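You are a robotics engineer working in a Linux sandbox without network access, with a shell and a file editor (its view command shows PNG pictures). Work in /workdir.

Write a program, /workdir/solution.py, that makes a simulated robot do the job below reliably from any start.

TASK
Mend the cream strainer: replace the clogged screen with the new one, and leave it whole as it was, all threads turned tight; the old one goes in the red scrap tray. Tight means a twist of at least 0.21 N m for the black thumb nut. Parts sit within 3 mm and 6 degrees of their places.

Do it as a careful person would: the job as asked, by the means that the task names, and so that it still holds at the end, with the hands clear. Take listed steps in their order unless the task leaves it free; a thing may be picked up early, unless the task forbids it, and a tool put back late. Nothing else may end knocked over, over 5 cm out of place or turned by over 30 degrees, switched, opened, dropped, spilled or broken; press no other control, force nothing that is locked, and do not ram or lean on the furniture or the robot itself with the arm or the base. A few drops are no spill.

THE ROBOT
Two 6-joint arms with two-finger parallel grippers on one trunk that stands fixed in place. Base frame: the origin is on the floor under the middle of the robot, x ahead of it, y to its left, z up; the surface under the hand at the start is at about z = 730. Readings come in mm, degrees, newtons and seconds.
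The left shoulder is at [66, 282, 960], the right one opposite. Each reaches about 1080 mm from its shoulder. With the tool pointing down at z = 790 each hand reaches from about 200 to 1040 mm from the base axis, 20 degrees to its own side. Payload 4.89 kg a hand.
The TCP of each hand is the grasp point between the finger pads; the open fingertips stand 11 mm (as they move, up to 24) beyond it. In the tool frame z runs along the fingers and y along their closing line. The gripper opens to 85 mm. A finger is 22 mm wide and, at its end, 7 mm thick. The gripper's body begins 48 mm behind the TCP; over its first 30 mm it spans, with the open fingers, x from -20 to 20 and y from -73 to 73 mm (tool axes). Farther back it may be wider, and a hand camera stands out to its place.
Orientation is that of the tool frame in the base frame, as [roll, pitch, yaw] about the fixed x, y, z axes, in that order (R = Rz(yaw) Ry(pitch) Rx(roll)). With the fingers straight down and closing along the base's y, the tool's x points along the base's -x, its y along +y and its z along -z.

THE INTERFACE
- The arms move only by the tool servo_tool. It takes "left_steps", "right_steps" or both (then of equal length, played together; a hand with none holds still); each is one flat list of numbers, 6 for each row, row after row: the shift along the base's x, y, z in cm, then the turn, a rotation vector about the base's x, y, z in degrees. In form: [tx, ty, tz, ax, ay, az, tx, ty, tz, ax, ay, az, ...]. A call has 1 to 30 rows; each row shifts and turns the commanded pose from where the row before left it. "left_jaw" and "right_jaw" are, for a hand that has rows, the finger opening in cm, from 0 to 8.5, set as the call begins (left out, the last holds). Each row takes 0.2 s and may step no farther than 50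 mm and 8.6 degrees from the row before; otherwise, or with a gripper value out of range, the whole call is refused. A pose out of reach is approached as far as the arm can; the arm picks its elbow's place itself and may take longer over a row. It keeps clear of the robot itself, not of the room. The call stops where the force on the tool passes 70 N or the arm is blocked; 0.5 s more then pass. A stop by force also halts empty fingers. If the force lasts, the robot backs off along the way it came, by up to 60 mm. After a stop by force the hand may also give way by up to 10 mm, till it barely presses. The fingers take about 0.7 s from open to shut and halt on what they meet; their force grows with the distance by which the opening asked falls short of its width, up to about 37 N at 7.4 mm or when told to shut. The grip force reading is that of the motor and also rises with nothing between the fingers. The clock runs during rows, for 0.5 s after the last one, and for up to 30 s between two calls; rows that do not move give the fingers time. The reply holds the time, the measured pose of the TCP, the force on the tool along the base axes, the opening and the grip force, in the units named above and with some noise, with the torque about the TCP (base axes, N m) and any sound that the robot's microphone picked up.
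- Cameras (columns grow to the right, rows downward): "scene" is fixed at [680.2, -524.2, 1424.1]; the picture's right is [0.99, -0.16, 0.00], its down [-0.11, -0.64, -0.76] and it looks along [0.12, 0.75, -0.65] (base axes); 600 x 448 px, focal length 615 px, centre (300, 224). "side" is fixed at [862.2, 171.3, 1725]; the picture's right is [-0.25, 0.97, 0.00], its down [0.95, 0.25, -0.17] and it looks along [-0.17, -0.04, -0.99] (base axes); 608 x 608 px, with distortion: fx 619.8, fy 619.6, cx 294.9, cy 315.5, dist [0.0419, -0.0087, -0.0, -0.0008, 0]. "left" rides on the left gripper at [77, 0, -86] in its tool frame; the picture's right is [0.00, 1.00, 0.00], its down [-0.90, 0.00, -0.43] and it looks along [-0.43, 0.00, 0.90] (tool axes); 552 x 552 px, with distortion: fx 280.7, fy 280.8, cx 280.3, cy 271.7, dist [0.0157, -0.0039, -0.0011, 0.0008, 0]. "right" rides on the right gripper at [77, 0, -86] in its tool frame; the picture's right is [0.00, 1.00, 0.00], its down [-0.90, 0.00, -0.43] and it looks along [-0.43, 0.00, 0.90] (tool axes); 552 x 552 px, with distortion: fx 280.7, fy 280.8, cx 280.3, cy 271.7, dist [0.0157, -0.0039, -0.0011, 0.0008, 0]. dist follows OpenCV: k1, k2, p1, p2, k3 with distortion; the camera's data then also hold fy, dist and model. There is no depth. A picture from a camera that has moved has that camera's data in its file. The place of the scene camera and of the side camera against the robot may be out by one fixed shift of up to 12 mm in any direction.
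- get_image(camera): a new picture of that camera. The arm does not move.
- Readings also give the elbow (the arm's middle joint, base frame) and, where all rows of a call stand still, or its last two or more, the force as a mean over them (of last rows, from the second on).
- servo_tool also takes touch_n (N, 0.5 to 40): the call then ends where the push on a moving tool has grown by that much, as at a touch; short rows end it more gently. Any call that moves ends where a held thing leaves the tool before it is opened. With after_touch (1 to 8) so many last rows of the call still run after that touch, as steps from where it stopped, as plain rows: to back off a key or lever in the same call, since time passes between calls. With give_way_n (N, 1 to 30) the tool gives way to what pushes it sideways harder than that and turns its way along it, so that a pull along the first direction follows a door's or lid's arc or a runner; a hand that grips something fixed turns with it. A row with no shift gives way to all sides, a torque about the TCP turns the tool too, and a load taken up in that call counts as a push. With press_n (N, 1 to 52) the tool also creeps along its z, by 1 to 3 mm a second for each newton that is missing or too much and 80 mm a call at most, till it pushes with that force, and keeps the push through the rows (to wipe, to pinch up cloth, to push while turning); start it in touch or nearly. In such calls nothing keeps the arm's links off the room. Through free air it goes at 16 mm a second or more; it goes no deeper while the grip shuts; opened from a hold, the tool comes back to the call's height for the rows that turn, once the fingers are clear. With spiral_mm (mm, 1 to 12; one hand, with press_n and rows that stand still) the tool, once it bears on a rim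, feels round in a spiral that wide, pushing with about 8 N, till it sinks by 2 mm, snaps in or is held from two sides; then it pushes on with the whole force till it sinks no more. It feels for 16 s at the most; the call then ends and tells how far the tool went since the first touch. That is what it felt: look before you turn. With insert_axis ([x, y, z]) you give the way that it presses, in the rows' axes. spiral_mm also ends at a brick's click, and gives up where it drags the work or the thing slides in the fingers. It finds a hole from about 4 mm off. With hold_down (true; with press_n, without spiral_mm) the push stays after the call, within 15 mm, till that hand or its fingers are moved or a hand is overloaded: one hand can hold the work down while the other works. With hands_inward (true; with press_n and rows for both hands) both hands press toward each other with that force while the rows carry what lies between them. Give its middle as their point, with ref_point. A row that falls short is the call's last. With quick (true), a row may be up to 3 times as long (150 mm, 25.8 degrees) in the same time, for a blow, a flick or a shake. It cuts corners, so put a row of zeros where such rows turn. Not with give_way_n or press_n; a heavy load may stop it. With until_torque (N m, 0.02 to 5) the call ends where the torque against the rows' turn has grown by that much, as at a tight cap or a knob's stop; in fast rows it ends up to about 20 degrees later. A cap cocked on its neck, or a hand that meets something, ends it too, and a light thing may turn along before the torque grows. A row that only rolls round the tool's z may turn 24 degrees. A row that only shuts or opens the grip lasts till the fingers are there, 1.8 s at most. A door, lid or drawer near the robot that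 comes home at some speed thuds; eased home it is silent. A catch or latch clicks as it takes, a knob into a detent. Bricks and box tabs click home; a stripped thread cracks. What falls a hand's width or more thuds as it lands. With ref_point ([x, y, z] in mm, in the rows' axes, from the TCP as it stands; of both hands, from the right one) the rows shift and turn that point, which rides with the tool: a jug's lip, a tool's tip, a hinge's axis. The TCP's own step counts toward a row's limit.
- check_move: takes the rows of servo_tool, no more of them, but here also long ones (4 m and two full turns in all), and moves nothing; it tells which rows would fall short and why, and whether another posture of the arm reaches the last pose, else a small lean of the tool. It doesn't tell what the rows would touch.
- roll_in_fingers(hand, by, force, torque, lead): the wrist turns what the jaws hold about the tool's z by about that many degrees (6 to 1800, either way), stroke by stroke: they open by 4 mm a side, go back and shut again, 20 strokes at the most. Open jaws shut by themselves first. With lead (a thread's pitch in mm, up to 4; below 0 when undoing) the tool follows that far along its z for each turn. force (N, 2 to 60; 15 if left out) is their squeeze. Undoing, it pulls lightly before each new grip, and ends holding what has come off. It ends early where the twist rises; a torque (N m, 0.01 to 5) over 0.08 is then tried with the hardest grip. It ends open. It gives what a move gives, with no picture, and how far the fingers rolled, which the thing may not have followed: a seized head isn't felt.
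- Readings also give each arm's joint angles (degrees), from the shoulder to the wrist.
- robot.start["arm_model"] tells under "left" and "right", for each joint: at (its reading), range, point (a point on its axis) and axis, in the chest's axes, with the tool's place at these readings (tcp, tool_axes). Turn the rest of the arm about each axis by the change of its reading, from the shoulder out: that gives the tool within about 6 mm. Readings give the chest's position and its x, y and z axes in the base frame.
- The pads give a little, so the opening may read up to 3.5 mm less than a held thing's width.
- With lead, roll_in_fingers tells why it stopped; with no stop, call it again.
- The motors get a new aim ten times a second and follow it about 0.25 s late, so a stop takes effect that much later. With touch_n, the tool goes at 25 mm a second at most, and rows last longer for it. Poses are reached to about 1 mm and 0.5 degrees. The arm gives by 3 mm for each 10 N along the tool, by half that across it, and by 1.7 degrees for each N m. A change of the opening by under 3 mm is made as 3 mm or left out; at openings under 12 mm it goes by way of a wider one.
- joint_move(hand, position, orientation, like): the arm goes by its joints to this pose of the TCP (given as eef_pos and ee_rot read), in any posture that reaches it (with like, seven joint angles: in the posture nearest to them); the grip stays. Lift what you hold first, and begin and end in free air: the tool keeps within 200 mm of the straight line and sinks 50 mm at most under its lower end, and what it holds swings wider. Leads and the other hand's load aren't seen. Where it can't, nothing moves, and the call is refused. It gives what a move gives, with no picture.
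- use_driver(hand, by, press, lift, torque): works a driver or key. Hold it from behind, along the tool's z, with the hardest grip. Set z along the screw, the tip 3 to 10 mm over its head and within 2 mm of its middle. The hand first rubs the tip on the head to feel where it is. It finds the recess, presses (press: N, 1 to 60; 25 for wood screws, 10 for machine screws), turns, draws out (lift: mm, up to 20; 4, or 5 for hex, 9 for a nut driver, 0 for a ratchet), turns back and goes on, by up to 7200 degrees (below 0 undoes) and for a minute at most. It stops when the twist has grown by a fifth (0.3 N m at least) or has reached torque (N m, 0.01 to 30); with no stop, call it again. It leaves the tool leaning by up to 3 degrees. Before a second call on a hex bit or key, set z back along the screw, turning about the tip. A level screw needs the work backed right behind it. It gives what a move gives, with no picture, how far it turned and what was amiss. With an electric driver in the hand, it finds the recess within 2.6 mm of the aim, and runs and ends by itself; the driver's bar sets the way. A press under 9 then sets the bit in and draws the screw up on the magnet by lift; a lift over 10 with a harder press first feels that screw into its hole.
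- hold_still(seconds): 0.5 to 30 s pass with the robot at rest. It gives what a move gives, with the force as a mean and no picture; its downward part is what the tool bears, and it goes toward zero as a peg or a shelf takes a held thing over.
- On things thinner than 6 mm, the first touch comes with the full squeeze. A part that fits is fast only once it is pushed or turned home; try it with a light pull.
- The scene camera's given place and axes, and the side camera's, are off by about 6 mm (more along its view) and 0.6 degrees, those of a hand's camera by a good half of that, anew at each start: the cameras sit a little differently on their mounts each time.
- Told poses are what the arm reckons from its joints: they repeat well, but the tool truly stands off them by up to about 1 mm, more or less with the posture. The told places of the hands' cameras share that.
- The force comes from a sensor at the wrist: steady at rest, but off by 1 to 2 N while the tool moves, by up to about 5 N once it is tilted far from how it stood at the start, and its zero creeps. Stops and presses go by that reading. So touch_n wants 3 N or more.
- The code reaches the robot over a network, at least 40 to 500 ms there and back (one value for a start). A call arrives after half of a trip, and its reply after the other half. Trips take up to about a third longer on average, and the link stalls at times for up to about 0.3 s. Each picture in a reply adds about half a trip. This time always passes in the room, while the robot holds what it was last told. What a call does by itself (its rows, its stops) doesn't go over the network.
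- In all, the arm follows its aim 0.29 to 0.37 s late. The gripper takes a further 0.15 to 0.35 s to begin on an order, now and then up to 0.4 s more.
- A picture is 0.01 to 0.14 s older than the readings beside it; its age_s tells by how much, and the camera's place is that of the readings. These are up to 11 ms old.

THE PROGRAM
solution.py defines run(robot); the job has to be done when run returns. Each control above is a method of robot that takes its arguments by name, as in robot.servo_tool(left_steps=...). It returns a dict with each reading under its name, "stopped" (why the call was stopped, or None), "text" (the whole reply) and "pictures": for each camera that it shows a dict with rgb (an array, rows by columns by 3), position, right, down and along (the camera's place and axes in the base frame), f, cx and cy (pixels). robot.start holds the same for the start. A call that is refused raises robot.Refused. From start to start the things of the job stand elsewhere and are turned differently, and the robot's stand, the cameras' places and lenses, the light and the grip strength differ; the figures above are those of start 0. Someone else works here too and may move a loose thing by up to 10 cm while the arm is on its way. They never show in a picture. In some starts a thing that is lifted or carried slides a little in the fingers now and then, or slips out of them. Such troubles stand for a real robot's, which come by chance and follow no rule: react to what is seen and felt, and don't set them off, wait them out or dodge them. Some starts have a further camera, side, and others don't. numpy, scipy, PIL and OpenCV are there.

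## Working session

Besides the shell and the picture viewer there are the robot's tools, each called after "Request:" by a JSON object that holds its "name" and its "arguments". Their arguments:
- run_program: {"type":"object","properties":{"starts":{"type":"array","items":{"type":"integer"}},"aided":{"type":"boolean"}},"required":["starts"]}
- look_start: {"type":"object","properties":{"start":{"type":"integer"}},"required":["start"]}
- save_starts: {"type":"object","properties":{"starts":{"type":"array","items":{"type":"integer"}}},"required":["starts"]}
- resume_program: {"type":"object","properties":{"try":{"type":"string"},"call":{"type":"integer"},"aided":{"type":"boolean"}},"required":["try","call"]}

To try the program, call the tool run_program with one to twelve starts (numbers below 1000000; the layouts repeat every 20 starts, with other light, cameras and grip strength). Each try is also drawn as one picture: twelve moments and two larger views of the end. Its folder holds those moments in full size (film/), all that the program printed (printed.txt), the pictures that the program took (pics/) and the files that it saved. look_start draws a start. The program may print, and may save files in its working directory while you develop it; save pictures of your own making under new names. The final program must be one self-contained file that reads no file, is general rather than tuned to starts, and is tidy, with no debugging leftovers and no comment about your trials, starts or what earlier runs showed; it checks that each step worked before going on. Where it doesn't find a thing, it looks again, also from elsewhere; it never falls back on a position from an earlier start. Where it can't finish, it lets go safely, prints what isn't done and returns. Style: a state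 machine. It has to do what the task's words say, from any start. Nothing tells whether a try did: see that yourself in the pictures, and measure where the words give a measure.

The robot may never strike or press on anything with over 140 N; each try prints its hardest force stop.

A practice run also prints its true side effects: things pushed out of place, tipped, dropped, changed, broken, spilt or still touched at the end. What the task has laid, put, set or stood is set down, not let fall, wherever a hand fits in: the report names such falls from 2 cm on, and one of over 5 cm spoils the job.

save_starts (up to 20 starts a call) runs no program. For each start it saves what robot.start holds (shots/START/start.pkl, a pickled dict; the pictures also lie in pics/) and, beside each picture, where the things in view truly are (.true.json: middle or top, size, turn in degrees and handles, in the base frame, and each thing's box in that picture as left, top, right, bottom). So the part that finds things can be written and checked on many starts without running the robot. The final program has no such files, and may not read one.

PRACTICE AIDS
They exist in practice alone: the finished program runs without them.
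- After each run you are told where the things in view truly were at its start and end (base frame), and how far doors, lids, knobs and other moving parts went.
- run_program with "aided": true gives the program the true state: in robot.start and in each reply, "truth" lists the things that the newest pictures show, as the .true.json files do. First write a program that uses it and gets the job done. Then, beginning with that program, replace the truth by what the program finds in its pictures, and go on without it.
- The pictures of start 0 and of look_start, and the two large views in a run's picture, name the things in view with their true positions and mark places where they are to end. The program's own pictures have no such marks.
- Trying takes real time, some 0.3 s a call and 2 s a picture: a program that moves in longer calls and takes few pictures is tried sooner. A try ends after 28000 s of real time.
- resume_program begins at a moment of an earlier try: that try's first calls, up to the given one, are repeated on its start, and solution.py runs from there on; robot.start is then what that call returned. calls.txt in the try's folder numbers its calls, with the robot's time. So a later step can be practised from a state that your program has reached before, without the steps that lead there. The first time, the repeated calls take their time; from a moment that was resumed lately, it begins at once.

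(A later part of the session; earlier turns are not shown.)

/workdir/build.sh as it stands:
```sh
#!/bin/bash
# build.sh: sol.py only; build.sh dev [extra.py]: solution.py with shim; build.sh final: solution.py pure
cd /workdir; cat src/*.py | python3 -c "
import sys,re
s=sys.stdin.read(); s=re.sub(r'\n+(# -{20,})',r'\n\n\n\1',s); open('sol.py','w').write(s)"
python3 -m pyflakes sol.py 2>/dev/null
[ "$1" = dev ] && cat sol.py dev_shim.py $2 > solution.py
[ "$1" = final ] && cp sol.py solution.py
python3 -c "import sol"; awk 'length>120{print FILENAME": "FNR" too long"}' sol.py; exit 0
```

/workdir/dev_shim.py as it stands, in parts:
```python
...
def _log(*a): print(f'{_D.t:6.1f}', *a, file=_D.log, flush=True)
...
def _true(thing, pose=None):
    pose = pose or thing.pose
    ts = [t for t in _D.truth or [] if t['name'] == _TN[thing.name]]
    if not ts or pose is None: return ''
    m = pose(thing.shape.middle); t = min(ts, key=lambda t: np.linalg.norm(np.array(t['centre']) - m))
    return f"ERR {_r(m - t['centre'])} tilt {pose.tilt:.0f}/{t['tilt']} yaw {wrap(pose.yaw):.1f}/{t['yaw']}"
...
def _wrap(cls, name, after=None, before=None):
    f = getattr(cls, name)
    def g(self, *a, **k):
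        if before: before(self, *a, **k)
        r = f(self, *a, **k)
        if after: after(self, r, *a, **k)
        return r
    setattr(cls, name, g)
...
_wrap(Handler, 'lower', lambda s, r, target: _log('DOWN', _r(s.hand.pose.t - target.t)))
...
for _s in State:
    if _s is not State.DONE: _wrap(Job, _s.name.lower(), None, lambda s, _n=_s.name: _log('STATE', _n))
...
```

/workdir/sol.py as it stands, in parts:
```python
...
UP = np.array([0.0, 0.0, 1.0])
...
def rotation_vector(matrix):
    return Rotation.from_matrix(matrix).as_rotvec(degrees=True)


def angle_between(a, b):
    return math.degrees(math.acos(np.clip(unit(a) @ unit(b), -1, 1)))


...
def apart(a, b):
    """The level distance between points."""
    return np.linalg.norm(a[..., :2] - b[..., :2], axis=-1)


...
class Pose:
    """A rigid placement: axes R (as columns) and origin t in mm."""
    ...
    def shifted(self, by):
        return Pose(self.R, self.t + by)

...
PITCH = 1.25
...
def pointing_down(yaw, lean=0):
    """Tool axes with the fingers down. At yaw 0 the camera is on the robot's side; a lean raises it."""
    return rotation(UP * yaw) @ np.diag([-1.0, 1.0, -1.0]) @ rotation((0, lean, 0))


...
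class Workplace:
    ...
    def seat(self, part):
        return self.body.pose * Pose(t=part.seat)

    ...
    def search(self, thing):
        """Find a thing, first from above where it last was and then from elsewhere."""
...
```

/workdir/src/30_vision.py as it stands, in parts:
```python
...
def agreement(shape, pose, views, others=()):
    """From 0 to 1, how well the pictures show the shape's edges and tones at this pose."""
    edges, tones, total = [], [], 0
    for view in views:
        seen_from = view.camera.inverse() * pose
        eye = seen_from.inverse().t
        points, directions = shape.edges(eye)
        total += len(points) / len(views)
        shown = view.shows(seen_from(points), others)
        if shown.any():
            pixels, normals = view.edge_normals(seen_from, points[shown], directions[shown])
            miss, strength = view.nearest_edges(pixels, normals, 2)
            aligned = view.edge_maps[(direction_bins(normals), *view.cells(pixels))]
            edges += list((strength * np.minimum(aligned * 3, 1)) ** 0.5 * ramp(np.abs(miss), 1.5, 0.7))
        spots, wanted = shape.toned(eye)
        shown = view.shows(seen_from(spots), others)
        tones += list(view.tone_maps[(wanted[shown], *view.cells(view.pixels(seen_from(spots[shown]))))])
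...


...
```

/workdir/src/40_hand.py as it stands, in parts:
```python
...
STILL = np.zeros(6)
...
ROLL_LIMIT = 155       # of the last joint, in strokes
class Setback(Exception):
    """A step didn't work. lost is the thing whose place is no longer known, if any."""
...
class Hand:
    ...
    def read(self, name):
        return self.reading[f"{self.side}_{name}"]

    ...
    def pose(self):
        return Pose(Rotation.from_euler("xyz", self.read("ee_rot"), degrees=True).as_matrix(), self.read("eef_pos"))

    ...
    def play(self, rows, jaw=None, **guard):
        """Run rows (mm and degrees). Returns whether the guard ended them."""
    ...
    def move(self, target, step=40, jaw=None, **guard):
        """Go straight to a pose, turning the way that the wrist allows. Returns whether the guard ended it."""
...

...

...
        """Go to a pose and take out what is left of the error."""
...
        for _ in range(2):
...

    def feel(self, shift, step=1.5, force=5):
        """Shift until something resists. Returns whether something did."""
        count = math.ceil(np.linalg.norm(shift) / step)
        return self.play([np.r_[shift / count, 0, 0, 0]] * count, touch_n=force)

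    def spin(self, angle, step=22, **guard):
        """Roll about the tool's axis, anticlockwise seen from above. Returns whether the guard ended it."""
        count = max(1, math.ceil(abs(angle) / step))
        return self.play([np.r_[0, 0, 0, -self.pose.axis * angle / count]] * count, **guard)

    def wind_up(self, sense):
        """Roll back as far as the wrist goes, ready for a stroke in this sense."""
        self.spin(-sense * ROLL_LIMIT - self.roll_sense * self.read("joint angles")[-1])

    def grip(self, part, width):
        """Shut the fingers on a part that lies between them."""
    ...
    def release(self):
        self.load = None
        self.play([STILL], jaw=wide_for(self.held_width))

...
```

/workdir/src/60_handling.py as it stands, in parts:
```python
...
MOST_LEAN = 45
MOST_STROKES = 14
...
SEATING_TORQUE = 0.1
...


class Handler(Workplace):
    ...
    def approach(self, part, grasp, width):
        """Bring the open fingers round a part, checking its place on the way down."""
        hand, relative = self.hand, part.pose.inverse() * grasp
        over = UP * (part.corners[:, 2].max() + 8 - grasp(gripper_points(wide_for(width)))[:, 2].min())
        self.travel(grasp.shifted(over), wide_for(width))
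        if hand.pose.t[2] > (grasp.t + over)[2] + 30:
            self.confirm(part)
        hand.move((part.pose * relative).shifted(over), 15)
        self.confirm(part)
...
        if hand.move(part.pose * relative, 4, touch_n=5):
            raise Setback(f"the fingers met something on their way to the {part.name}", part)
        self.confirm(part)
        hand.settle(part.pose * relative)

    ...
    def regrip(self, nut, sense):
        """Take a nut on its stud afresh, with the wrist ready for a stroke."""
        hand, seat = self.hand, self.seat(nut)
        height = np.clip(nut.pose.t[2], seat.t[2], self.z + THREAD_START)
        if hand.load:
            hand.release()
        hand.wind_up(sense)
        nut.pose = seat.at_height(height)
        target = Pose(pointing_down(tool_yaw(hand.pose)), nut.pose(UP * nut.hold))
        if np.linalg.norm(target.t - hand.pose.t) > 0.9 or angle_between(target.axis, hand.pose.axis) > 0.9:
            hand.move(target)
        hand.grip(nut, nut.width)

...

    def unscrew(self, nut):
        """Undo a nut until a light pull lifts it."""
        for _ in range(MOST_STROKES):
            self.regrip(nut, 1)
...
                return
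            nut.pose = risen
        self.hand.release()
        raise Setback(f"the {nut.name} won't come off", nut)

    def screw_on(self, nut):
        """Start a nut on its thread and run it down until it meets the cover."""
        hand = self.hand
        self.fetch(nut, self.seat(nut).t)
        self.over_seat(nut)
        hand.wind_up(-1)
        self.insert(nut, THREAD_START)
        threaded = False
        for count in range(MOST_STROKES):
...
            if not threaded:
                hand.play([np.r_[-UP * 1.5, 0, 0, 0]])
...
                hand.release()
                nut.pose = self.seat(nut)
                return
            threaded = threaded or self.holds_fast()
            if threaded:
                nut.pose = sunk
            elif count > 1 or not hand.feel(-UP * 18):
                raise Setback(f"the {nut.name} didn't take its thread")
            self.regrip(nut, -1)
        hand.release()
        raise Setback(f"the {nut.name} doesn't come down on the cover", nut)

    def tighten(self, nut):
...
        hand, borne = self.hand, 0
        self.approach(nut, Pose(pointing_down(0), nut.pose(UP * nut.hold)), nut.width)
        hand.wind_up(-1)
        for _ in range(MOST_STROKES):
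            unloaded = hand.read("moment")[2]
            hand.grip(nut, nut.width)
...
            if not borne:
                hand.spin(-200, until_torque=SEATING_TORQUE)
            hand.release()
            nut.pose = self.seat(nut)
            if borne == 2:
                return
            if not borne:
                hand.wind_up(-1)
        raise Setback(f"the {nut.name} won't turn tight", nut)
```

```bash
cd /workdir && L=runs/009_start3/log.txt; a=$(grep -n "STATE UNDO" $L | cut -d: -f1); sed -n "$((a+8)),$((a+20))p" $L | cut -c1-200; echo; a=$(grep -n "HOME first" $L | cut -d: -f1);  sed -n "$((a-2)),$((a+9))p" $L | cut -c1-200; grep "until_torque" $L | cut -c1-220;  grep -c "" $L; grep "'touch_n': 6" $L | cut -c1-170
```

```text
 113.9 CONFIRM 15 first thumb nut [0.9, 0.9] ERR [-0.0, -0.3, 0.6] tilt 0/0 yaw 89.8/-90.0
 115.4   43 l 2 [-0.3, 0.5, -0.0, 0.1, -0.3, 0.2]  -> [650.1, 12.3, 854.5] [179.8, 0.0, 89.8] F [-0.2, 0.1, 0.6] Mz 0.02 o 42.2 j7 -66.3  
 116.5   44 l 2 [-0.1, 0.3, 0.0, 0.0, 0.1, 0.1]  -> [649.2, 13.3, 854.5] [179.8, 0.1, 90.3] F [-0.1, 0.0, 0.4] Mz 0.02 o 42.2 j7 -65.8  
 117.7   45 l 2 [0.5, -0.3, 0.0, 0.1, 0.1, -0.2]  -> [650.0, 13.1, 854.6] [179.8, 0.1, 90.3] F [-0.4, 0.1, 0.7] Mz 0.01 o 42.2 j7 -65.9  
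 119.4   46 l 5 [0.0, 0.0, 0.0, 0.3, -0.2, -89.1]  -> [650.3, 12.7, 854.6] [-179.9, -0.4, 0.9] F [-0.7, 0.2, 0.1] Mz 0.01 o 42.2 j7 -155.2  
 121.0   47 l 1 [0.0, 0.0, 0.0, 0.0, 0.0, 0.0] {'left_jaw': 1.6} -> [650.3, 13.0, 854.7] [-179.9, -0.3, 0.9] F [-0.5, 3.3, 1.1] Mz 0.09 o 27.8 j7 -155.2  
 124.7   48 l 15 [0.0, 0.0, 0.0, -1.6, -0.6, 310.0]  -> [650.2, 12.5, 855.6] [-179.9, -0.2, -49.0] F [0.0, 1.3, 2.2] Mz -0.01 o 27.8 j7 154.8  
 126.4   49 l 8 [0.0, 0.0, 8.0, 0.0, 0.0, 0.0] {'touch_n': 6} -> [650.2, 12.5, 855.6] [-180.0, -0.2, -49.1] F [-0.8, 0.8, -1.9] Mz 0.01 o 27.8 j7 154.8 row 6 (left hand): the force on the tool changed
 127.8   50 l 1 [0.0, 0.0, 0.0, 0.0, 0.0, 0.0] {'left_jaw': 4.18} -> [650.0, 12.5, 855.6] [-179.6, -0.5, -49.1] F [-0.5, -0.4, -0.1] Mz 0.01 o 42.5 j7 154.8  
 131.6   51 l 15 [0.0, 0.0, 0.0, 3.4, -0.6, -309.8]  -> [649.8, 12.3, 855.6] [179.7, -0.4, 1.3] F [0.0, 0.2, -0.1] Mz 0.01 o 42.5 j7 -154.8  
 132.8   52 l 2 [0.4, 0.6, 0.0, 0.3, 0.4, -0.0]  -> [650.9, 13.3, 855.9] [-179.8, 0.1, 1.3] F [-0.3, -0.1, 0.1] Mz 0.0 o 42.5 j7 -154.9  
 134.3   53 l 1 [0.0, 0.0, 0.0, 0.0, 0.0, 0.0] {'left_jaw': 1.6} -> [650.9, 12.8, 855.9] [-179.9, 0.1, 1.2] F [-0.3, -2.1, 0.1] Mz -0.01 o 27.8 j7 -154.9  
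 138.1   54 l 15 [0.0, 0.0, 0.0, 0.6, -0.5, 310.0]  -> [650.5, 12.3, 857.1] [-179.9, -0.2, -48.6] F [-0.4, -2.5, 1.7] Mz 0.0 o 27.8 j7 155.3  

 552.6   301 l 2 [-0.0, 0.2, 0.0, -0.2, -0.1, 0.0]  -> [650.5, 12.6, 874.0] [-179.9, 0.2, -49.0] F [-0.2, -0.1, -0.2] Mz 0.05 o 27.4 j7 154.9  
 555.5   302 l 12 [0.0, 0.0, -17.0, 0.0, 0.0, 0.0] {'touch_n': 5} -> [649.9, 13.0, 862.8] [-180.0, 0.2, -49.0] F [-0.1, 0.0, 0.6] Mz 0.03 o 27.4 j7 154.8 row 12 (left hand): the force on the tool chan
 555.5 HOME first thumb nut 0.9
 556.4   303 l 1 [0.0, 0.0, -1.5, 0.0, 0.0, 0.0]  -> [650.0, 13.0, 862.8] [179.9, 0.2, -49.1] F [-3.6, 0.4, 3.1] Mz 0.02 o 27.4 j7 154.8  
 561.4   304 l 15 [0.0, 0.0, 0.0, -1.1, 0.5, -310.0] {'until_torque': 0.1} -> [650.1, 12.8, 861.5] [-180.0, -0.1, 1.1] F [-4.5, 1.0, 0.9] Mz 0.06 o 27.4 j7 -155.1  
 563.1   305 l 8 [0.0, 0.0, 8.0, 0.0, 0.0, 0.0] {'touch_n': 6} -> [650.1, 12.8, 861.5] [179.9, -0.1, 0.8] F [-1.5, 0.5, -1.0] Mz 0.05 o 27.4 j7 -155.3 row 6 (left hand): the force on the tool changed 
 564.4   306 l 1 [0.0, 0.0, 0.0, 0.0, 0.0, 0.0] {'left_jaw': 4.14} -> [650.1, 12.8, 861.5] [180.0, -0.1, 0.8] F [-0.5, 0.1, 0.3] Mz 0.04 o 42.2 j7 -155.3  
 568.1   307 l 15 [0.0, 0.0, 0.0, -0.5, -0.0, 310.3]  -> [650.6, 12.8, 861.4] [-179.7, 0.2, -48.7] F [-0.5, 0.3, -0.4] Mz 0.03 o 42.2 j7 155.2  
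 569.5   308 l 1 [0.0, 0.0, 0.0, 0.0, 0.0, 0.0] {'left_jaw': 1.6} -> [650.3, 12.5, 861.5] [-179.8, 0.2, -48.7] F [-1.9, -1.3, 0.1] Mz 0.04 o 27.8 j7 155.3  
 574.0   309 l 15 [0.0, 0.0, 0.0, 0.1, 1.5, -310.0] {'until_torque': 0.1} -> [650.2, 12.7, 860.7] [-179.9, -0.3, 1.5] F [-1.0, -0.4, -0.4] Mz 0.06 o 27.8 j7 -154.6  
 575.6   310 l 1 [0.0, 0.0, 0.0, 0.0, 0.0, 0.0] {'left_jaw': 4.18} -> [650.3, 12.9, 861.4] [-179.9, -0.3, 1.4] F [-0.3, 0.2, -0.3] Mz 0.02 o 42.5 j7 -154.7  
 579.6   311 l 15 [0.0, 0.0, 0.0, -1.6, -0.6, 309.7]  -> [650.5, 13.2, 861.7] [-179.6, 0.2, -48.7] F [-0.4, 0.0, -0.1] Mz 0.04 o 42.5 j7 155.2  
 561.4   304 l 15 [0.0, 0.0, 0.0, -1.1, 0.5, -310.0] {'until_torque': 0.1} -> [650.1, 12.8, 861.5] [-180.0, -0.1, 1.1] F [-4.5, 1.0, 0.9] Mz 0.06 o 27.4 j7 -155.1  
 574.0   309 l 15 [0.0, 0.0, 0.0, 0.1, 1.5, -310.0] {'until_torque': 0.1} -> [650.2, 12.7, 860.7] [-179.9, -0.3, 1.5] F [-1.0, -0.4, -0.4] Mz 0.06 o 27.8 j7 -154.6  
 589.9   314 l 15 [0.0, 0.0, 0.0, 1.1, -0.5, -310.0] {'until_torque': 0.1} -> [650.3, 13.0, 859.6] [-179.9, -0.1, 1.1] F [-0.5, 0.5, 0.1] Mz 0.06 o 27.8 j7 -155.0  
 603.1   319 l 15 [0.0, 0.0, 0.0, 0.8, -0.1, -310.0] {'until_torque': 0.1} -> [650.3, 13.1, 858.6] [180.0, 0.0, 1.3] F [-0.1, 0.3, -0.6] Mz 0.06 o 27.4 j7 -154.8  
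 615.9   324 l 15 [0.0, 0.0, 0.0, 1.5, -0.9, -310.0] {'until_torque': 0.1} -> [650.0, 13.1, 857.5] [-179.9, -0.1, 0.9] F [-0.9, -0.2, 0.2] Mz 0.05 o 27.8 j7 -155.2  
 629.2   329 l 15 [0.0, 0.0, 0.0, -0.1, -0.8, -310.0] {'until_torque': 0.1} -> [650.0, 12.7, 855.8] [-180.0, 0.2, 1.2] F [0.1, -0.3, -2.3] Mz 0.05 o 27.8 j7 -154.9  
 643.2   334 l 15 [0.0, 0.0, 0.0, -1.2, -1.1, -310.0] {'until_torque': 0.1} -> [649.7, 13.0, 854.9] [180.0, 0.2, 4.3] F [-1.3, 1.5, 0.8] Mz -0.11 o 27.4 j7 -151.9 row 15 (left hand): the torque grew by the amount asked; 
 686.7   361 l 15 [0.0, 0.0, 0.0, 0.9, 2.5, -310.0] {'until_torque': 0.1} -> [649.6, -103.1, 861.1] [-179.9, -0.6, -7.2] F [0.6, 0.9, 0.1] Mz 0.07 o 27.8 j7 -155.3  
 701.5   367 l 15 [0.0, 0.0, 0.0, 0.3, -0.5, -310.0] {'until_torque': 0.1} -> [649.9, -103.1, 860.1] [180.0, -0.1, -6.7] F [-0.8, 0.2, 0.0] Mz 0.08 o 26.6 j7 -154.9  
 714.7   372 l 15 [0.0, 0.0, 0.0, 2.0, -0.0, -310.0] {'until_torque': 0.1} -> [650.8, -103.1, 859.2] [-180.0, -0.3, -7.1] F [2.4, 2.3, -0.2] Mz 0.06 o 27.8 j7 -155.3  
 727.0   377 l 15 [0.0, 0.0, 0.0, 1.2, -1.8, -310.0] {'until_torque': 0.1} -> [650.5, -102.9, 858.1] [179.8, -0.1, -6.9] F [-0.3, -0.3, -0.2] Mz 0.07 o 27.8 j7 -155.2  
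 739.4   382 l 15 [0.0, 0.0, 0.0, 0.5, 0.3, -310.0] {'until_torque': 0.1} -> [649.6, -103.0, 857.0] [-179.9, 0.0, -6.9] F [-0.5, 0.6, -0.3] Mz 0.08 o 26.6 j7 -155.1  
 753.0   387 l 15 [0.0, 0.0, 0.0, 0.3, 1.5, -310.0] {'until_torque': 0.1} -> [650.3, -103.1, 856.0] [-180.0, -0.4, -6.9] F [2.0, 0.7, -0.3] Mz 0.06 o 27.8 j7 -155.1  
 765.6   392 l 15 [0.0, 0.0, 0.0, -0.3, 0.5, -310.0] {'until_torque': 0.1} -> [650.2, -103.1, 854.7] [180.0, -0.1, 5.0] F [-0.6, 0.2, -0.5] Mz -0.05 o 27.8 j7 -143.3 row 15 (left hand): the torque grew by the amount aske
 794.8   406 l 30 [0.0, 0.0, 0.0, 0.1, -0.2, -36.0] {'until_torque': 0.36} -> [650.0, -103.7, 854.4] [-179.9, -0.6, -92.2] F [-1.3, 0.2, -0.6] Mz 0.41 o 26.6 j7 119.5  
 798.5   409 l 30 [0.0, 0.0, 0.0, 0.1, -0.4, -36.0] {'until_torque': 0.36} -> [650.0, -103.7, 854.4] [-179.8, -0.6, -93.8] F [-0.5, 0.7, 0.2] Mz -0.28 o 26.6 j7 117.9 row 3 (left hand): the torque grew by the amount aske
 821.7   424 l 30 [0.0, 0.0, 0.0, -0.3, 0.2, -36.0] {'until_torque': 0.36} -> [649.7, 13.2, 855.1] [179.8, 0.2, -59.7] F [-1.6, 0.6, 1.1] Mz -0.18 o 26.6 j7 144.1 row 11 (left hand): the torque grew by the amount asked; 
 825.5   427 l 30 [0.0, 0.0, 0.0, -0.1, -0.0, -36.0] {'until_torque': 0.36} -> [649.7, 13.1, 855.2] [179.9, 0.2, -60.8] F [-1.8, -0.1, 0.4] Mz -0.22 o 26.6 j7 143.0 row 4 (left hand): the torque grew by the amount asked;
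451
 126.4   49 l 8 [0.0, 0.0, 8.0, 0.0, 0.0, 0.0] {'touch_n': 6} -> [650.2, 12.5, 855.6] [-180.0, -0.2, -49.1] F [-0.8, 0.8, -1.9] Mz 0.01 o 27.8 j7 154.8 row 6 (left hand):
 139.8   55 l 8 [0.0, 0.0, 8.0, 0.0, 0.0, 0.0] {'touch_n': 6} -> [650.5, 12.3, 857.1] [-179.9, -0.2, -48.3] F [-0.8, 0.1, -0.8] Mz 0.04 o 27.8 j7 155.6 row 6 (left hand):
 152.8   61 l 8 [0.0, 0.0, 8.0, 0.0, 0.0, 0.0] {'touch_n': 6} -> [650.3, 12.6, 857.4] [179.9, -0.1, -48.5] F [-0.3, -0.8, 0.3] Mz 0.03 o 27.4 j7 155.3 row 6 (left hand): 
 165.1   66 l 8 [0.0, 0.0, 8.0, 0.0, 0.0, 0.0] {'touch_n': 6} -> [650.3, 12.8, 858.7] [-180.0, -0.1, -49.0] F [-0.3, 0.4, -1.6] Mz 0.03 o 27.8 j7 154.9 row 6 (left hand):
 177.2   71 l 8 [0.0, 0.0, 8.0, 0.0, 0.0, 0.0] {'touch_n': 6} -> [650.0, 13.1, 859.9] [180.0, -0.1, -49.0] F [-1.2, 0.0, -2.3] Mz 0.04 o 27.4 j7 154.8 row 6 (left hand): 
 189.1   76 l 8 [0.0, 0.0, 8.0, 0.0, 0.0, 0.0] {'touch_n': 6} -> [649.9, 13.1, 860.9] [179.8, -0.3, -48.5] F [-1.4, -0.1, -1.6] Mz 0.01 o 27.4 j7 155.2 row 6 (left hand):
 203.4   82 l 8 [0.0, 0.0, 8.0, 0.0, 0.0, 0.0] {'touch_n': 6} -> [649.4, 13.0, 869.1] [179.9, -0.1, -48.6] F [-0.5, 0.0, -0.6] Mz 0.01 o 27.8 j7 155.2  
 245.9   107 l 8 [0.0, 0.0, 8.0, 0.0, 0.0, 0.0] {'touch_n': 6} -> [649.7, -102.6, 855.6] [-179.9, -0.1, -56.4] F [-0.3, 0.6, -1.1] Mz 0.02 o 27.8 j7 155.4 row 7 (left han
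 258.2   112 l 8 [0.0, 0.0, 8.0, 0.0, 0.0, 0.0] {'touch_n': 6} -> [649.9, -103.1, 856.8] [-180.0, -0.2, -56.8] F [-0.8, 0.4, -2.0] Mz 0.03 o 27.4 j7 154.9 row 6 (left han
 270.2   117 l 8 [0.0, 0.0, 8.0, 0.0, 0.0, 0.0] {'touch_n': 6} -> [650.0, -103.0, 858.0] [179.8, -0.2, -56.7] F [-0.4, 0.1, -2.1] Mz 0.06 o 27.8 j7 155.0 row 6 (left hand
 282.4   122 l 8 [0.0, 0.0, 8.0, 0.0, 0.0, 0.0] {'touch_n': 6} -> [650.0, -103.3, 859.3] [179.8, -0.1, -56.9] F [-0.9, 0.2, -1.4] Mz 0.04 o 27.8 j7 154.8 row 6 (left hand
 294.3   127 l 8 [0.0, 0.0, 8.0, 0.0, 0.0, 0.0] {'touch_n': 6} -> [650.1, -102.9, 860.3] [179.8, 0.0, -56.5] F [-0.7, 0.1, -1.6] Mz 0.04 o 27.4 j7 155.2 row 6 (left hand)
 306.7   132 l 8 [0.0, 0.0, 8.0, 0.0, 0.0, 0.0] {'touch_n': 6} -> [649.8, -103.0, 861.5] [-179.9, 0.0, -56.4] F [-0.2, 0.8, -0.7] Mz -0.01 o 27.8 j7 155.4 row 6 (left han
 319.4   137 l 8 [0.0, 0.0, 8.0, 0.0, 0.0, 0.0] {'touch_n': 6} -> [650.0, -103.0, 869.6] [179.9, 0.0, -56.8] F [-0.7, -0.2, -0.8] Mz 0.02 o 27.8 j7 155.0  
 563.1   305 l 8 [0.0, 0.0, 8.0, 0.0, 0.0, 0.0] {'touch_n': 6} -> [650.1, 12.8, 861.5] [179.9, -0.1, 0.8] F [-1.5, 0.5, -1.0] Mz 0.05 o 27.4 j7 -155.3 row 6 (left hand): 
 688.3   362 l 8 [0.0, 0.0, 8.0, 0.0, 0.0, 0.0] {'touch_n': 6} -> [649.6, -103.1, 861.1] [-179.8, -0.5, -7.2] F [-1.2, 2.0, -0.8] Mz 0.08 o 27.8 j7 -155.3 row 5 (left han
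```

```bash
cd /workdir && python3 - <<'E'
s=open('src/60_handling.py').read()
a=s.index("    def stroke(self"); b=s.index("    def screw_on(")
s=s[:a]+'''    def holds_fast(self):
        """Whether the gripped nut resists a light pull. If it doesn't, the pull has lifted it."""
        return self.hand.feel(UP * 11, 1, 6)

    def unscrew(self, nut):
        """Undo a nut until a light pull lifts it."""
        for _ in range(MOST_STROKES):
            self.regrip(nut, 1)
            risen = nut.pose.shifted(UP * STROKE_LEAD)
            self.hand.spin(STROKE)
            if not self.holds_fast():
                return
            nut.pose = risen
        self.hand.release()
        raise Setback(f"the {nut.name} won't come off", nut)

'''+s[b:]
s=s.replace('''            if not threaded:
                hand.play([np.r_[-UP * 1.5, 0, 0, 0]])
            resisted, sunk = self.stroke(nut, -1, until_torque=SEATING_TORQUE)
            if resisted and count > 3:
''','''            sunk = nut.pose.shifted(-UP * STROKE_LEAD)
            if not threaded:
                hand.play([np.r_[-UP * 1.5, 0, 0, 0]])
            if hand.spin(-STROKE, until_torque=SEATING_TORQUE) and count > 3:
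''').replace("threaded or hand.feel(UP * 8, 1, 6)","threaded or self.holds_fast()").replace("not hand.feel(-UP * 14):","not hand.feel(-UP * 18):")
a=s.index("    def tighten(")
s=s[:a]+'''    def tighten(self, nut):
        """Turn a nut slowly until, twice running, it goes on bearing the torque."""
        hand, borne = self.hand, 0
        self.approach(nut, Pose(pointing_down(0), nut.pose(UP * nut.hold)), nut.width)
        hand.wind_up(-1)
        for _ in range(MOST_STROKES):
            unloaded = hand.read("moment")[2]
            hand.grip(nut, nut.width)
            limited = hand.spin(-30, 1.5, until_torque=MOST_TORQUE)
            borne = borne + 1 if limited or hand.read("moment")[2] - unloaded > TIGHT_TORQUE else 0
            if not borne:
                hand.spin(-200, until_torque=SEATING_TORQUE)
            hand.release()
            nut.pose = self.seat(nut)
            if borne == 2:
                return
            if not borne:
                hand.wind_up(-1)
        raise Setback(f"the {nut.name} won't turn tight", nut)
'''
s=s.replace('''TIGHT_TORQUE = 0.36    # well over the 0.21 that counts as tight
SLIPPING_TORQUE = 0.28
''','''TIGHT_TORQUE = 0.26    # borne at rest; 0.21 counts as tight
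MOST_TORQUE = 0.7
''').replace("MOST_STROKES = 14\n","MOST_STROKES = 14\nSTROKE = 2 * ROLL_LIMIT\nSTROKE_LEAD = PITCH * STROKE / 360\n")
s=s.replace('''        hand.settle((part.pose * relative).shifted(over))
        if hand.move''','''        if apart(hand.pose.t, (part.pose * relative).t) > 2:
            hand.move((part.pose * relative).shifted(over))
        if hand.move''')
s=s.replace("> 0.6 or angle_between(target.axis, hand.pose.axis) > 0.6:","> 0.9 or angle_between(target.axis, hand.pose.axis) > 0.9:")
open('src/60_handling.py','w').write(s)
s=open('src/40_hand.py').read()
s=s.replace('''        self.move(target, step)
        for _ in range(2):
            error = np.r_[target.t - self.pose.t, rotation_vector(target.R @ self.pose.R.T)]
            if np.abs(error).max() < 0.35:
                break
            self.play([0.6 * error, STILL])''','''        if np.abs(self.error(target)).max() > 1.5:
            self.move(target, 15)
        for _ in range(2):
            if np.abs(self.error(target)).max() > 0.45:
                self.play([0.6 * self.error(target), STILL])''').replace("    def settle(self, target, step=15):",'''    def error(self, target):
        return np.r_[target.t - self.pose.t, rotation_vector(target.R @ self.pose.R.T)]

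    def settle(self, target):''')
open('src/40_hand.py','w').write(s)
s=open('src/30_vision.py').read()
s=s.replace('''    return sum(edges) / max(len(edges), 0.4 * total * min(len(views), 3), 1) * (min(1, 0.2 + np.mean(tones)) if tones else 1)''','''    found = sum(edges) / max(len(edges), 0.4 * total * min(len(views), 3), 1)
    return found * min(1, 0.2 + np.mean(tones)) if tones else found''')
open('src/30_vision.py','w').write(s)
s=open('dev_shim.py').read()
s=s.replace("for _s in State:","""def _spun(hand, r, angle, step=22, **k):
    if step < 2 or (r and 'until_torque' in k):
        hand.robot.get_image(camera=hand.side); _log('TWIST', 'slow' if step < 2 else 'fast', r, 'Mz', hand.read('moment')[2], 'grip', hand.read('finger_force'), _true(hand.load)[-6:])
_wrap(Hand, 'spin', _spun)
for _s in State:""")
s+='''
'''
open('dev_shim.py','w').write(s)
E
cat > sm.sh <<'E'
#!/bin/bash
# short summary of dev logs
for d in "$@"; do echo "== $d"; python3 - $d/log.txt <<'P'
import sys,re
L=open(sys.argv[1]).read().split('\n'); lo={}
for l in L:
    m=re.search(r'(CONFIRM|SIGHT) (\d+) (.*?) \[(.*?)\].*?(?:ERR \[(.*?)\]|$)',l)
    if m and m[4]:
        s=max(map(float,m[4].split(','))); k=m[3].split()[-1] if 'screen' not in m[3] else m[3].split()[0]; lo[k]=min(lo.get(k,1),s)
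        e=list(map(float,m[5].split(','))) if m[5] else [0,0,0]
        if (max(abs(e[0]),abs(e[1]))>1.3 or abs(e[2])>2) and 'tray' not in l: print(l[:170])
    elif re.search('SETBACK|PICK|RECOVER|GIVE|TWIST|sound|CALIB',l): print(l[:170])
print('lowest',lo,'HOME',[l.split()[-1] for l in L if 'HOME' in l],'inserts',sum('SIGHT' in l for l in L)-10)
P
done
E
chmod +x sm.sh; ./build.sh dev
```

```text
(no output)
```

Request:
{"name": "run_program", "arguments": {"starts": [2,12,0,1], "aided": true}}

```text
start 2: the program ran to its end; ended at 812 s after 396 calls; force stops 0; side effects: none; picture: runs/010_start2/film.png
truly, at the start (base frame, mm): new screen middle [600.0, 32.0, 765.0], turned 19.0 degrees; strainer cover middle [750.0, -45.0, 825.0], turned -90.0 degrees; black thumb nut middle [750.0, 13.0, 832.0], turned -90.0 degrees; black thumb nut middle [750.0, -103.0, 832.0], turned -90.0 degrees; scrap top [698.0, -173.0, 734.0], turned -24.0 degrees; blue eye shadow middle [665.0, 304.0, 734.0], turned -90.0 degrees; grey eye shadow middle [665.0, 361.0, 734.0], turned -90.0 degrees; brown eye shadow middle [727.0, 304.0, 734.0], turned -90.0 degrees; cream eye shadow middle [727.0, 361.0, 734.0], turned -90.0 degrees; gold eye shadow middle [665.0, 418.0, 734.0], turned -90.0 degrees; green eye shadow middle [789.0, 304.0, 734.0], turned -90.0 degrees; black eye shadow middle [727.0, 418.0, 734.0], turned -90.0 degrees; orange eye shadow middle [789.0, 361.0, 734.0], turned -90.0 degrees; pink eye shadow middle [665.0, 475.0, 734.0], turned -90.0 degrees; red scrap tray middle [698.0, -173.0, 745.0], turned -24.0 degrees; pink mould sleeve middle [700.0, -430.0, 752.0], turned -90.0 degrees
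truly, at the end (base frame, mm): new screen middle [751.0, -45.0, 787.0], turned 108.0 degrees; strainer cover middle [750.0, -46.0, 825.0], turned -90.0 degrees; black thumb nut middle [750.0, 13.0, 832.0], turned -45.0 degrees; black thumb nut middle [750.0, -103.0, 832.0], turned 144.0 degrees; clogged screen middle [696.0, -175.0, 769.0], turned -105.0 degrees; scrap top [698.0, -173.0, 734.0], turned -24.0 degrees; filling plate middle [615.0, -463.0, 737.0], turned -90.0 degrees; gold eye shadow middle [665.0, 418.0, 734.0], turned -90.0 degrees; pink mould sleeve middle [700.0, -430.0, 752.0], turned -90.0 degrees; pink eye shadow middle [665.0, 475.0, 734.0], turned -90.0 degrees; grey eye shadow middle [665.0, 361.0, 734.0], turned -90.0 degrees; blue mould sleeve middle [700.0, -480.0, 752.0], turned -90.0 degrees; blue eye shadow middle [665.0, 304.0, 734.0], turned -90.0 degrees; pink mould sleeve middle [700.0, -530.0, 752.0], turned -90.0 degrees; double-ended brush middle [598.0, 645.0, 743.0], turned -90.0 degrees; blue mould sleeve middle [750.0, -430.0, 752.0], turned -90.0 degrees
The strainer is mended, and the clogged screen is in the scrap tray.
sim 811.9 real 1272 pics 69

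start 12: the program ran to its end; ended at 1024 s after 485 calls; force stops 0; side effects: none; picture: runs/010_start12/film.png
truly, at the start (base frame, mm): new screen middle [563.0, 176.0, 765.0], turned -166.0 degrees; strainer cover middle [650.0, 5.0, 825.0], turned -90.0 degrees; black thumb nut middle [650.0, 63.0, 832.0], turned -90.0 degrees; black thumb nut middle [650.0, -53.0, 832.0], turned -90.0 degrees; scrap top [710.0, -195.0, 734.0], turned -90.0 degrees; blue eye shadow middle [565.0, 354.0, 734.0], turned -90.0 degrees; pink mould sleeve middle [600.0, -380.0, 752.0], turned -90.0 degrees; blue mould sleeve middle [650.0, -380.0, 752.0], turned -90.0 degrees; dial thermometer middle [699.0, -431.0, 763.0], turned -90.0 degrees; brown eye shadow middle [627.0, 354.0, 734.0], turned -90.0 degrees; red scrap tray middle [710.0, -195.0, 745.0], turned -90.0 degrees; grey eye shadow middle [565.0, 411.0, 734.0], turned -90.0 degrees; blue mould sleeve middle [600.0, -430.0, 752.0], turned -90.0 degrees; pink mould sleeve middle [650.0, -430.0, 752.0], turned -90.0 degrees; cream eye shadow middle [627.0, 411.0, 734.0], turned -90.0 degrees; green eye shadow middle [689.0, 354.0, 734.0], turned -90.0 degrees
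truly, at the end (base frame, mm): new screen middle [650.0, 5.0, 787.0], turned 133.0 degrees; strainer cover middle [650.0, 5.0, 825.0], turned -90.0 degrees; black thumb nut middle [650.0, 63.0, 832.0], turned 107.0 degrees; black thumb nut middle [650.0, -53.0, 832.0], turned -21.0 degrees; clogged screen middle [708.0, -194.0, 769.0], turned -105.0 degrees; scrap top [710.0, -195.0, 734.0], turned -90.0 degrees; filling plate middle [515.0, -413.0, 737.0], turned -90.0 degrees; blue mould sleeve middle [600.0, -430.0, 752.0], turned -90.0 degrees; pink mould sleeve middle [600.0, -380.0, 752.0], turned -90.0 degrees; pink mould sleeve middle [600.0, -480.0, 752.0], turned -90.0 degrees; blue eye shadow middle [565.0, 354.0, 734.0], turned -90.0 degrees; pink mould sleeve middle [650.0, -430.0, 752.0], turned -90.0 degrees; blue mould sleeve middle [650.0, -380.0, 752.0], turned -90.0 degrees; blue mould sleeve middle [650.0, -480.0, 752.0], turned -90.0 degrees; cream eye shadow middle [627.0, 411.0, 734.0], turned -90.0 degrees; dial thermometer middle [699.0, -431.0, 763.0], turned -90.0 degrees
Setback in 'fit the new screen': the new screen won't go home
Setback in 'fit the new screen': the new screen isn't where it was
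Setback in 'fit the new screen': the new screen isn't where it was
The strainer is mended, and the clogged screen is in the scrap tray.
sim 1023.5 real 1566 pics 95

start 0: the program ran to its end; ended at 871 s after 394 calls; force stops 0; side effects: none; picture: runs/010_start0/film.png
truly, at the start (base frame, mm): new screen middle [797.0, 216.0, 765.0], turned -70.0 degrees; strainer cover middle [750.0, 105.0, 825.0], turned -90.0 degrees; black thumb nut middle [750.0, 163.0, 832.0], turned -90.0 degrees; black thumb nut middle [750.0, 47.0, 832.0], turned -90.0 degrees; scrap top [815.0, -17.0, 734.0], turned 4.0 degrees; pink mould sleeve middle [700.0, -280.0, 752.0], turned -90.0 degrees; blue mould sleeve middle [750.0, -280.0, 752.0], turned -90.0 degrees; filling plate middle [615.0, -313.0, 737.0], turned -90.0 degrees; blue mould sleeve middle [700.0, -330.0, 752.0], turned -90.0 degrees; dial thermometer middle [799.0, -331.0, 763.0], turned -90.0 degrees; pink mould sleeve middle [750.0, -330.0, 752.0], turned -90.0 degrees; red scrap tray middle [815.0, -17.0, 745.0], turned 4.0 degrees; blue eye shadow middle [665.0, 454.0, 734.0], turned -90.0 degrees; sleeve rack middle [750.0, -330.0, 741.0], turned -90.0 degrees; brown eye shadow middle [727.0, 454.0, 734.0], turned -90.0 degrees; pink mould sleeve middle [700.0, -380.0, 752.0], turned -90.0 degrees
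truly, at the end (base frame, mm): new screen middle [750.0, 104.0, 787.0], turned -10.0 degrees; strainer cover middle [750.0, 105.0, 825.0], turned -90.0 degrees; black thumb nut middle [750.0, 163.0, 832.0], turned -106.0 degrees; black thumb nut middle [750.0, 47.0, 832.0], turned 154.0 degrees; clogged screen middle [814.0, -19.0, 769.0], turned -90.0 degrees; scrap top [815.0, -17.0, 734.0], turned 4.0 degrees; filling plate middle [615.0, -313.0, 737.0], turned -90.0 degrees; blue eye shadow middle [665.0, 454.0, 734.0], turned -90.0 degrees; drip pan middle [618.0, -565.0, 735.0], turned -90.0 degrees; pink mould sleeve middle [700.0, -380.0, 752.0], turned -90.0 degrees; grey eye shadow middle [665.0, 511.0, 734.0], turned -90.0 degrees; blue mould sleeve middle [700.0, -330.0, 752.0], turned -90.0 degrees; gold eye shadow middle [665.0, 568.0, 734.0], turned -90.0 degrees; pink mould sleeve middle [700.0, -280.0, 752.0], turned -90.0 degrees; brown eye shadow middle [727.0, 454.0, 734.0], turned -90.0 degrees; blue mould sleeve middle [750.0, -380.0, 752.0], turned -90.0 degrees
The strainer is mended, and the clogged screen is in the scrap tray.
sim 871.1 real 1351 pics 69

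start 1: the program ran to its end; ended at 944 s after 399 calls; force stops 0; side effects: none; picture: runs/010_start1/film.png
truly, at the start (base frame, mm): new screen middle [665.0, 143.0, 765.0], turned 26.0 degrees; strainer cover middle [650.0, 5.0, 825.0], turned -90.0 degrees; black thumb nut middle [650.0, 63.0, 832.0], turned -90.0 degrees; black thumb nut middle [650.0, -53.0, 832.0], turned -90.0 degrees; scrap top [680.0, -131.0, 734.0], turned 31.0 degrees; pink mould sleeve middle [600.0, -380.0, 752.0], turned -90.0 degrees; dial thermometer middle [699.0, -431.0, 763.0], turned -90.0 degrees; blue mould sleeve middle [650.0, -380.0, 752.0], turned -90.0 degrees; blue mould sleeve middle [600.0, -430.0, 752.0], turned -90.0 degrees; pink mould sleeve middle [650.0, -430.0, 752.0], turned -90.0 degrees; filling plate middle [515.0, -413.0, 737.0], turned -90.0 degrees; pink mould sleeve middle [600.0, -480.0, 752.0], turned -90.0 degrees; sleeve rack middle [650.0, -430.0, 741.0], turned -90.0 degrees; blue mould sleeve middle [650.0, -480.0, 752.0], turned -90.0 degrees; blue eye shadow middle [565.0, 354.0, 734.0], turned -90.0 degrees; red scrap tray middle [680.0, -131.0, 745.0], turned 31.0 degrees
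truly, at the end (base frame, mm): new screen middle [650.0, 5.0, 787.0], turned 74.0 degrees; strainer cover middle [650.0, 5.0, 825.0], turned -90.0 degrees; black thumb nut middle [650.0, 63.0, 832.0], turned -119.0 degrees; black thumb nut middle [650.0, -53.0, 832.0], turned 158.0 degrees; clogged screen middle [678.0, -131.0, 769.0], turned -90.0 degrees; scrap top [680.0, -131.0, 734.0], turned 31.0 degrees; filling plate middle [515.0, -413.0, 737.0], turned -90.0 degrees; blue mould sleeve middle [600.0, -430.0, 752.0], turned -90.0 degrees; pink mould sleeve middle [600.0, -380.0, 752.0], turned -90.0 degrees; pink mould sleeve middle [600.0, -480.0, 752.0], turned -90.0 degrees; pink eye shadow middle [565.0, 525.0, 734.0], turned -90.0 degrees; pink mould sleeve middle [650.0, -430.0, 752.0], turned -90.0 degrees; blue mould sleeve middle [650.0, -380.0, 752.0], turned -90.0 degrees; blue mould sleeve middle [650.0, -480.0, 752.0], turned -90.0 degrees; dial thermometer middle [699.0, -431.0, 763.0], turned -90.0 degrees; sleeve rack middle [650.0, -430.0, 741.0], turned -90.0 degrees
The strainer is mended, and the clogged screen is in the scrap tray.
sim 944.1 real 1422 pics 69
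```

```bash
cd /workdir; ./sm.sh runs/010_start{2,0,1,12} | cut -c1-165
```

```text
== runs/010_start2
   7.2 PICK [0, 1] strainer [0.78, 0.47, 0.26, 0.26, 0.25] [748.3, -42.5, 785.8] ERR [-1.7, 2.5, -39.2] tilt 0/0 yaw 89.8/-90.0
  55.4 CALIB right [0.77, 0.79] [750.23, -45.49, 730.37] 89.33 mount [-2.3, -3.2, -3.6] ERR [0.2, -0.5, 0.4] tilt 0/0 yaw 89.3/-90.0
  82.2 CALIB left [0.83, 0.84] [750.43, -45.53, 730.37] 90.12 mount [1.8, -3.7, -4.0] ERR [0.4, -0.5, 0.4] tilt 0/0 yaw 90.1/-90.0
  82.2 PICK [8, 9, 10] scrap tray [0.73, 0.48, 0.47, 0.45, 0.4] [698.4, -172.2, 745.4] ERR [0.4, 0.8, 0.4] tilt 0/0 yaw 156.1/-24.0
  82.2 PICK [8, 9, 10] new screen [0.68, 0.58, 0.56, 0.5, 0.48] [600.4, 32.0, 765.4] ERR [0.4, -0.0, 0.4] tilt 0/0 yaw -0.0/19.0
 614.3 TWIST fast True Mz -0.17 grip 45.1 /-32.0
 726.3 TWIST fast True Mz -0.1 grip 45.3 /170.0
 752.2 TWIST slow False Mz 0.53 grip 46.9 /146.0
 760.5 TWIST slow False Mz 0.46 grip 46.5 /144.0
 780.9 TWIST slow False Mz 0.38 grip 46.9 /-43.0
 790.6 TWIST slow False Mz 0.41 grip 46.6 /-45.0
lowest {'nut': 0.6, 'cover': 0.82, 'retainer': 0.46, 'clogged': 0.64, 'tray': 0.69, 'new': 0.67} HOME ['0.4', '0.4', '-0.1', '0.5', '0.7'] inserts 5
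== runs/010_start0
   7.1 PICK [0, 1] strainer [0.9, 0.35, 0.33, 0.33, 0.31] [747.9, 101.9, 790.0] ERR [-2.1, -3.1, -35.0] tilt 0/0 yaw 89.9/-90.0
  57.5 CALIB right [0.87, 0.89] [750.28, 104.7, 730.17] 89.97 mount [-1.1, 1.8, 0.4] ERR [0.3, -0.3, 0.2] tilt 0/0 yaw 90.0/-90.0
  86.5 CALIB left [0.87, 0.89] [749.98, 104.85, 730.17] 90.17 mount [-3.0, -1.6, 2.8] ERR [-0.0, -0.1, 0.2] tilt 0/0 yaw 90.2/-90.0
  86.5 PICK [8, 9, 10] scrap tray [0.68, 0.51, 0.44, 0.4, 0.39] [814.3, -15.7, 745.2] ERR [-0.7, 1.3, 0.2] tilt 0/0 yaw 3.7/4.0
  86.5 PICK [8, 9, 10] new screen [0.72, 0.51, 0.49, 0.47, 0.46] [796.9, 216.6, 765.2] ERR [-0.1, 0.6, 0.2] tilt 0/0 yaw -0.1/-70.0
 655.2 TWIST fast True Mz -0.13 grip 35.3 /-87.0
 780.9 TWIST fast True Mz -0.14 grip 36.1 /173.0
 805.5 TWIST slow False Mz 0.57 grip 36.9 /156.0
 815.3 TWIST slow False Mz 0.45 grip 36.4 /154.0
 837.8 TWIST slow False Mz 0.58 grip 36.5 -104.0
 848.3 TWIST slow False Mz 0.42 grip 36.6 -106.0
lowest {'nut': 0.77, 'cover': 0.77, 'retainer': 0.6, 'clogged': 0.73, 'tray': 0.69, 'new': 0.73} HOME ['0.0', '0.1', '0.1', '0.9', '0.7'] inserts 5
== runs/010_start1
   8.2 PICK [0, 1] strainer [0.83, 0.36, 0.36, 0.3, 0.27] [653.4, 2.0, 786.9] ERR [3.4, -3.0, -38.1] tilt 0/0 yaw 90.3/-90.0
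  60.1 CALIB right [0.86, 0.87] [650.05, 4.76, 730.47] 88.86 mount [2.7, 3.5, -3.7] ERR [0.0, -0.2, 0.5] tilt 0/0 yaw 88.9/-90.0
  90.5 CALIB left [0.87, 0.87] [650.43, 4.72, 730.47] 89.99 mount [2.1, -0.4, -5.7] ERR [0.4, -0.3, 0.5] tilt 0/0 yaw 90.0/-90.0
  90.5 PICK [8, 9, 10] scrap tray [0.7, 0.45, 0.41, 0.39, 0.35] [678.8, -131.1, 745.5] ERR [-1.2, -0.1, 0.5] tilt 0/0 yaw 31.1/31.0
  90.5 PICK [8, 9, 10] new screen [0.77, 0.52, 0.48, 0.48, 0.45] [665.8, 144.2, 762.6] ERR [0.8, 1.2, -2.4] tilt 0/0 yaw -1.3/26.0
 475.4 CONFIRM 33 new screen [0.73, 0.74] ERR [1.4, 1.0, -2.4] tilt 0/0 yaw -1.3/26.0
 478.0 CONFIRM 34 new screen [0.76, 0.74] ERR [1.0, 1.3, -2.4] tilt 0/0 yaw -1.3/26.0
 480.9 CONFIRM 35 new screen [0.73, 0.74] ERR [1.4, 1.3, -2.4] tilt 0/0 yaw -1.3/26.0
 486.4 SIGHT 36 new screen [0.85, 0.85] in_hand [-0.1, 0.0, 81.2] ERR [1.4, 0.3, -2.4] tilt 0/0 yaw -1.3/26.0
 496.7 SIGHT 37 new screen [0.84, 0.69] in_hand [-0.1, 0.0, 81.2] ERR [0.2, 1.5, -2.2] tilt 0/0 yaw 44.8/72.0
 704.4 TWIST fast True Mz -0.1 grip 41.5 /-98.0
 833.5 TWIST fast True Mz -0.18 grip 41.2 /177.0
 861.6 TWIST slow False Mz 0.26 grip 41.5 /162.0
 863.3 TWIST fast True Mz -0.36 grip 40.6 /168.0
 875.9 TWIST slow False Mz 0.33 grip 41.7 /159.0
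 886.5 TWIST slow False Mz 0.36 grip 42.0 /158.0
 909.4 TWIST slow False Mz 0.59 grip 39.2 -115.0
 919.2 TWIST slow False Mz 0.46 grip 40.9 -118.0
lowest {'nut': 0.69, 'cover': 0.86, 'retainer': 0.51, 'clogged': 0.72, 'tray': 0.66, 'new': 0.72} HOME ['-2.0', '0.3', '0.3', '0.8', '0.7'] inserts 5
== runs/010_start12
   7.2 PICK [0, 1] strainer [0.76, 0.31, 0.29, 0.26, 0.25] [650.6, 7.4, 790.0] ERR [0.6, 2.4, -35.0] tilt 0/0 yaw 89.9/-90.0
  56.2 CALIB right [0.81, 0.83] [650.24, 3.98, 729.27] 90.21 mount [0.8, -1.8, 0.3] ERR [0.2, -1.0, -0.7] tilt 0/0 yaw 90.2/-90.0
  82.5 CALIB left [0.87, 0.88] [649.81, 4.62, 729.27] 89.81 mount [-0.9, 1.0, -4.7] ERR [-0.2, -0.4, -0.7] tilt 0/0 yaw 89.8/-90.0
  82.5 PICK [8, 9, 10] scrap tray [0.65, 0.53, 0.5, 0.43, 0.36] [707.9, -195.0, 744.3] ERR [-2.1, -0.0, -0.7] tilt 0/0 yaw 90.1/-90.0
  82.5 PICK [8, 9, 10] new screen [0.73, 0.48, 0.47, 0.47, 0.44] [563.2, 176.4, 764.3] ERR [0.2, 0.4, -0.7] tilt 0/0 yaw 1.3/-166.0
 451.8 SIGHT 37 new screen [0.62, 0.85] in_hand [4.4, -0.2, 84.0] ERR [-0.4, 2.8, 1.3] tilt 2/0 yaw -59.9/134.0
 457.1 SIGHT 38 new screen [0.69, 0.69] in_hand [6.7, -0.1, 82.8] ERR [-0.2, 4.5, 1.9] tilt 1/2 yaw -60.0/134.0
 461.3 SIGHT 39 new screen [0.67, 0.67] in_hand [8.9, -0.5, 81.4] ERR [-0.1, 6.2, 3.7] tilt 1/3 yaw -59.9/134.0
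 467.8 SIGHT 40 new screen [0.6, 0.65] in_hand [15.5, -0.9, 79.6] ERR [-1.2, 9.4, 4.4] tilt 5/4 yaw -60.0/133.0
 474.3 SIGHT 41 new screen [0.55, 0.61] in_hand [20.1, -1.8, 76.1] ERR [-0.9, 13.7, 6.8] tilt 2/9 yaw -60.2/134.0
 480.6 SIGHT 42 new screen [0.43, 0.58] in_hand [26.3, -0.6, 72.1] ERR [0.5, 17.3, 8.0] tilt 3/10 yaw -60.0/134.0
 487.2 SIGHT 43 new screen [0.29, 0.52] in_hand [32.1, -1.2, 67.7] ERR [-0.2, 18.9, 4.6] tilt 6/9 yaw -59.9/134.0
 493.8 SETBACK the new screen won't go home [0.29, 0.52] view 43 None
 493.8 STATE RECOVER
 506.9 SETBACK the new screen isn't where it was [0.08, 0.1] view 44 ERR [0.8, 28.6, -0.7] tilt 0/0 yaw -60.0/134.0
 506.9 STATE RECOVER
 516.5 PICK [45, 46, 47] new screen [0.73, 0.73, 0.72, 0.59, 0.54] [642.7, 47.7, 739.1] ERR [89.7, -21.3, -25.9] tilt 82/0 yaw 91.1/134.0
 554.6 PICK [48, 49, 50] new screen [0.56, 0.56, 0.52, 0.51, 0.48] [625.7, 31.0, 742.9] ERR [72.7, -38.0, -22.1] tilt 94/0 yaw 0.1/134.0
 566.4 CONFIRM 51 new screen [0.56, 0.56] ERR [74.4, -38.2, -22.1] tilt 94/0 yaw -1.0/134.0
 569.5 SETBACK the new screen isn't where it was [0.37, 0.35] view 52 ERR [74.4, -38.2, -22.1] tilt 94/0 yaw -1.0/134.0
 569.5 STATE RECOVER
 581.5 PICK [53, 54, 55] new screen [0.72, 0.53, 0.52, 0.44, 0.44] [553.2, 69.3, 764.3] ERR [0.2, 0.3, -0.7] tilt 0/0 yaw -4.2/134.0
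 618.2 PICK [56, 57, 58] new screen [0.86, 0.31, 0.29, 0.27, 0.21] [553.1, 69.1, 764.3] ERR [0.1, 0.1, -0.7] tilt 0/0 yaw 1.1/134.0
 820.2 TWIST fast True Mz -0.2 grip 45.4 /120.0
 937.9 TWIST fast True Mz -0.2 grip 45.6 0/-5.0
 961.8 TWIST slow False Mz 0.3 grip 46.6 /-20.0
 971.3 TWIST slow False Mz 0.28 grip 46.6 /-21.0
 992.3 TWIST slow False Mz 0.31 grip 46.8 /109.0
1002.0 TWIST slow False Mz 0.31 grip 47.1 /107.0
lowest {'nut': 0.78, 'cover': 0.82, 'retainer': 0.49, 'clogged': 0.58, 'tray': 0.61, 'new': 0.52} HOME ['-0.1', '0.2', '0.2', '0.4', '0.5'] inserts 13
```

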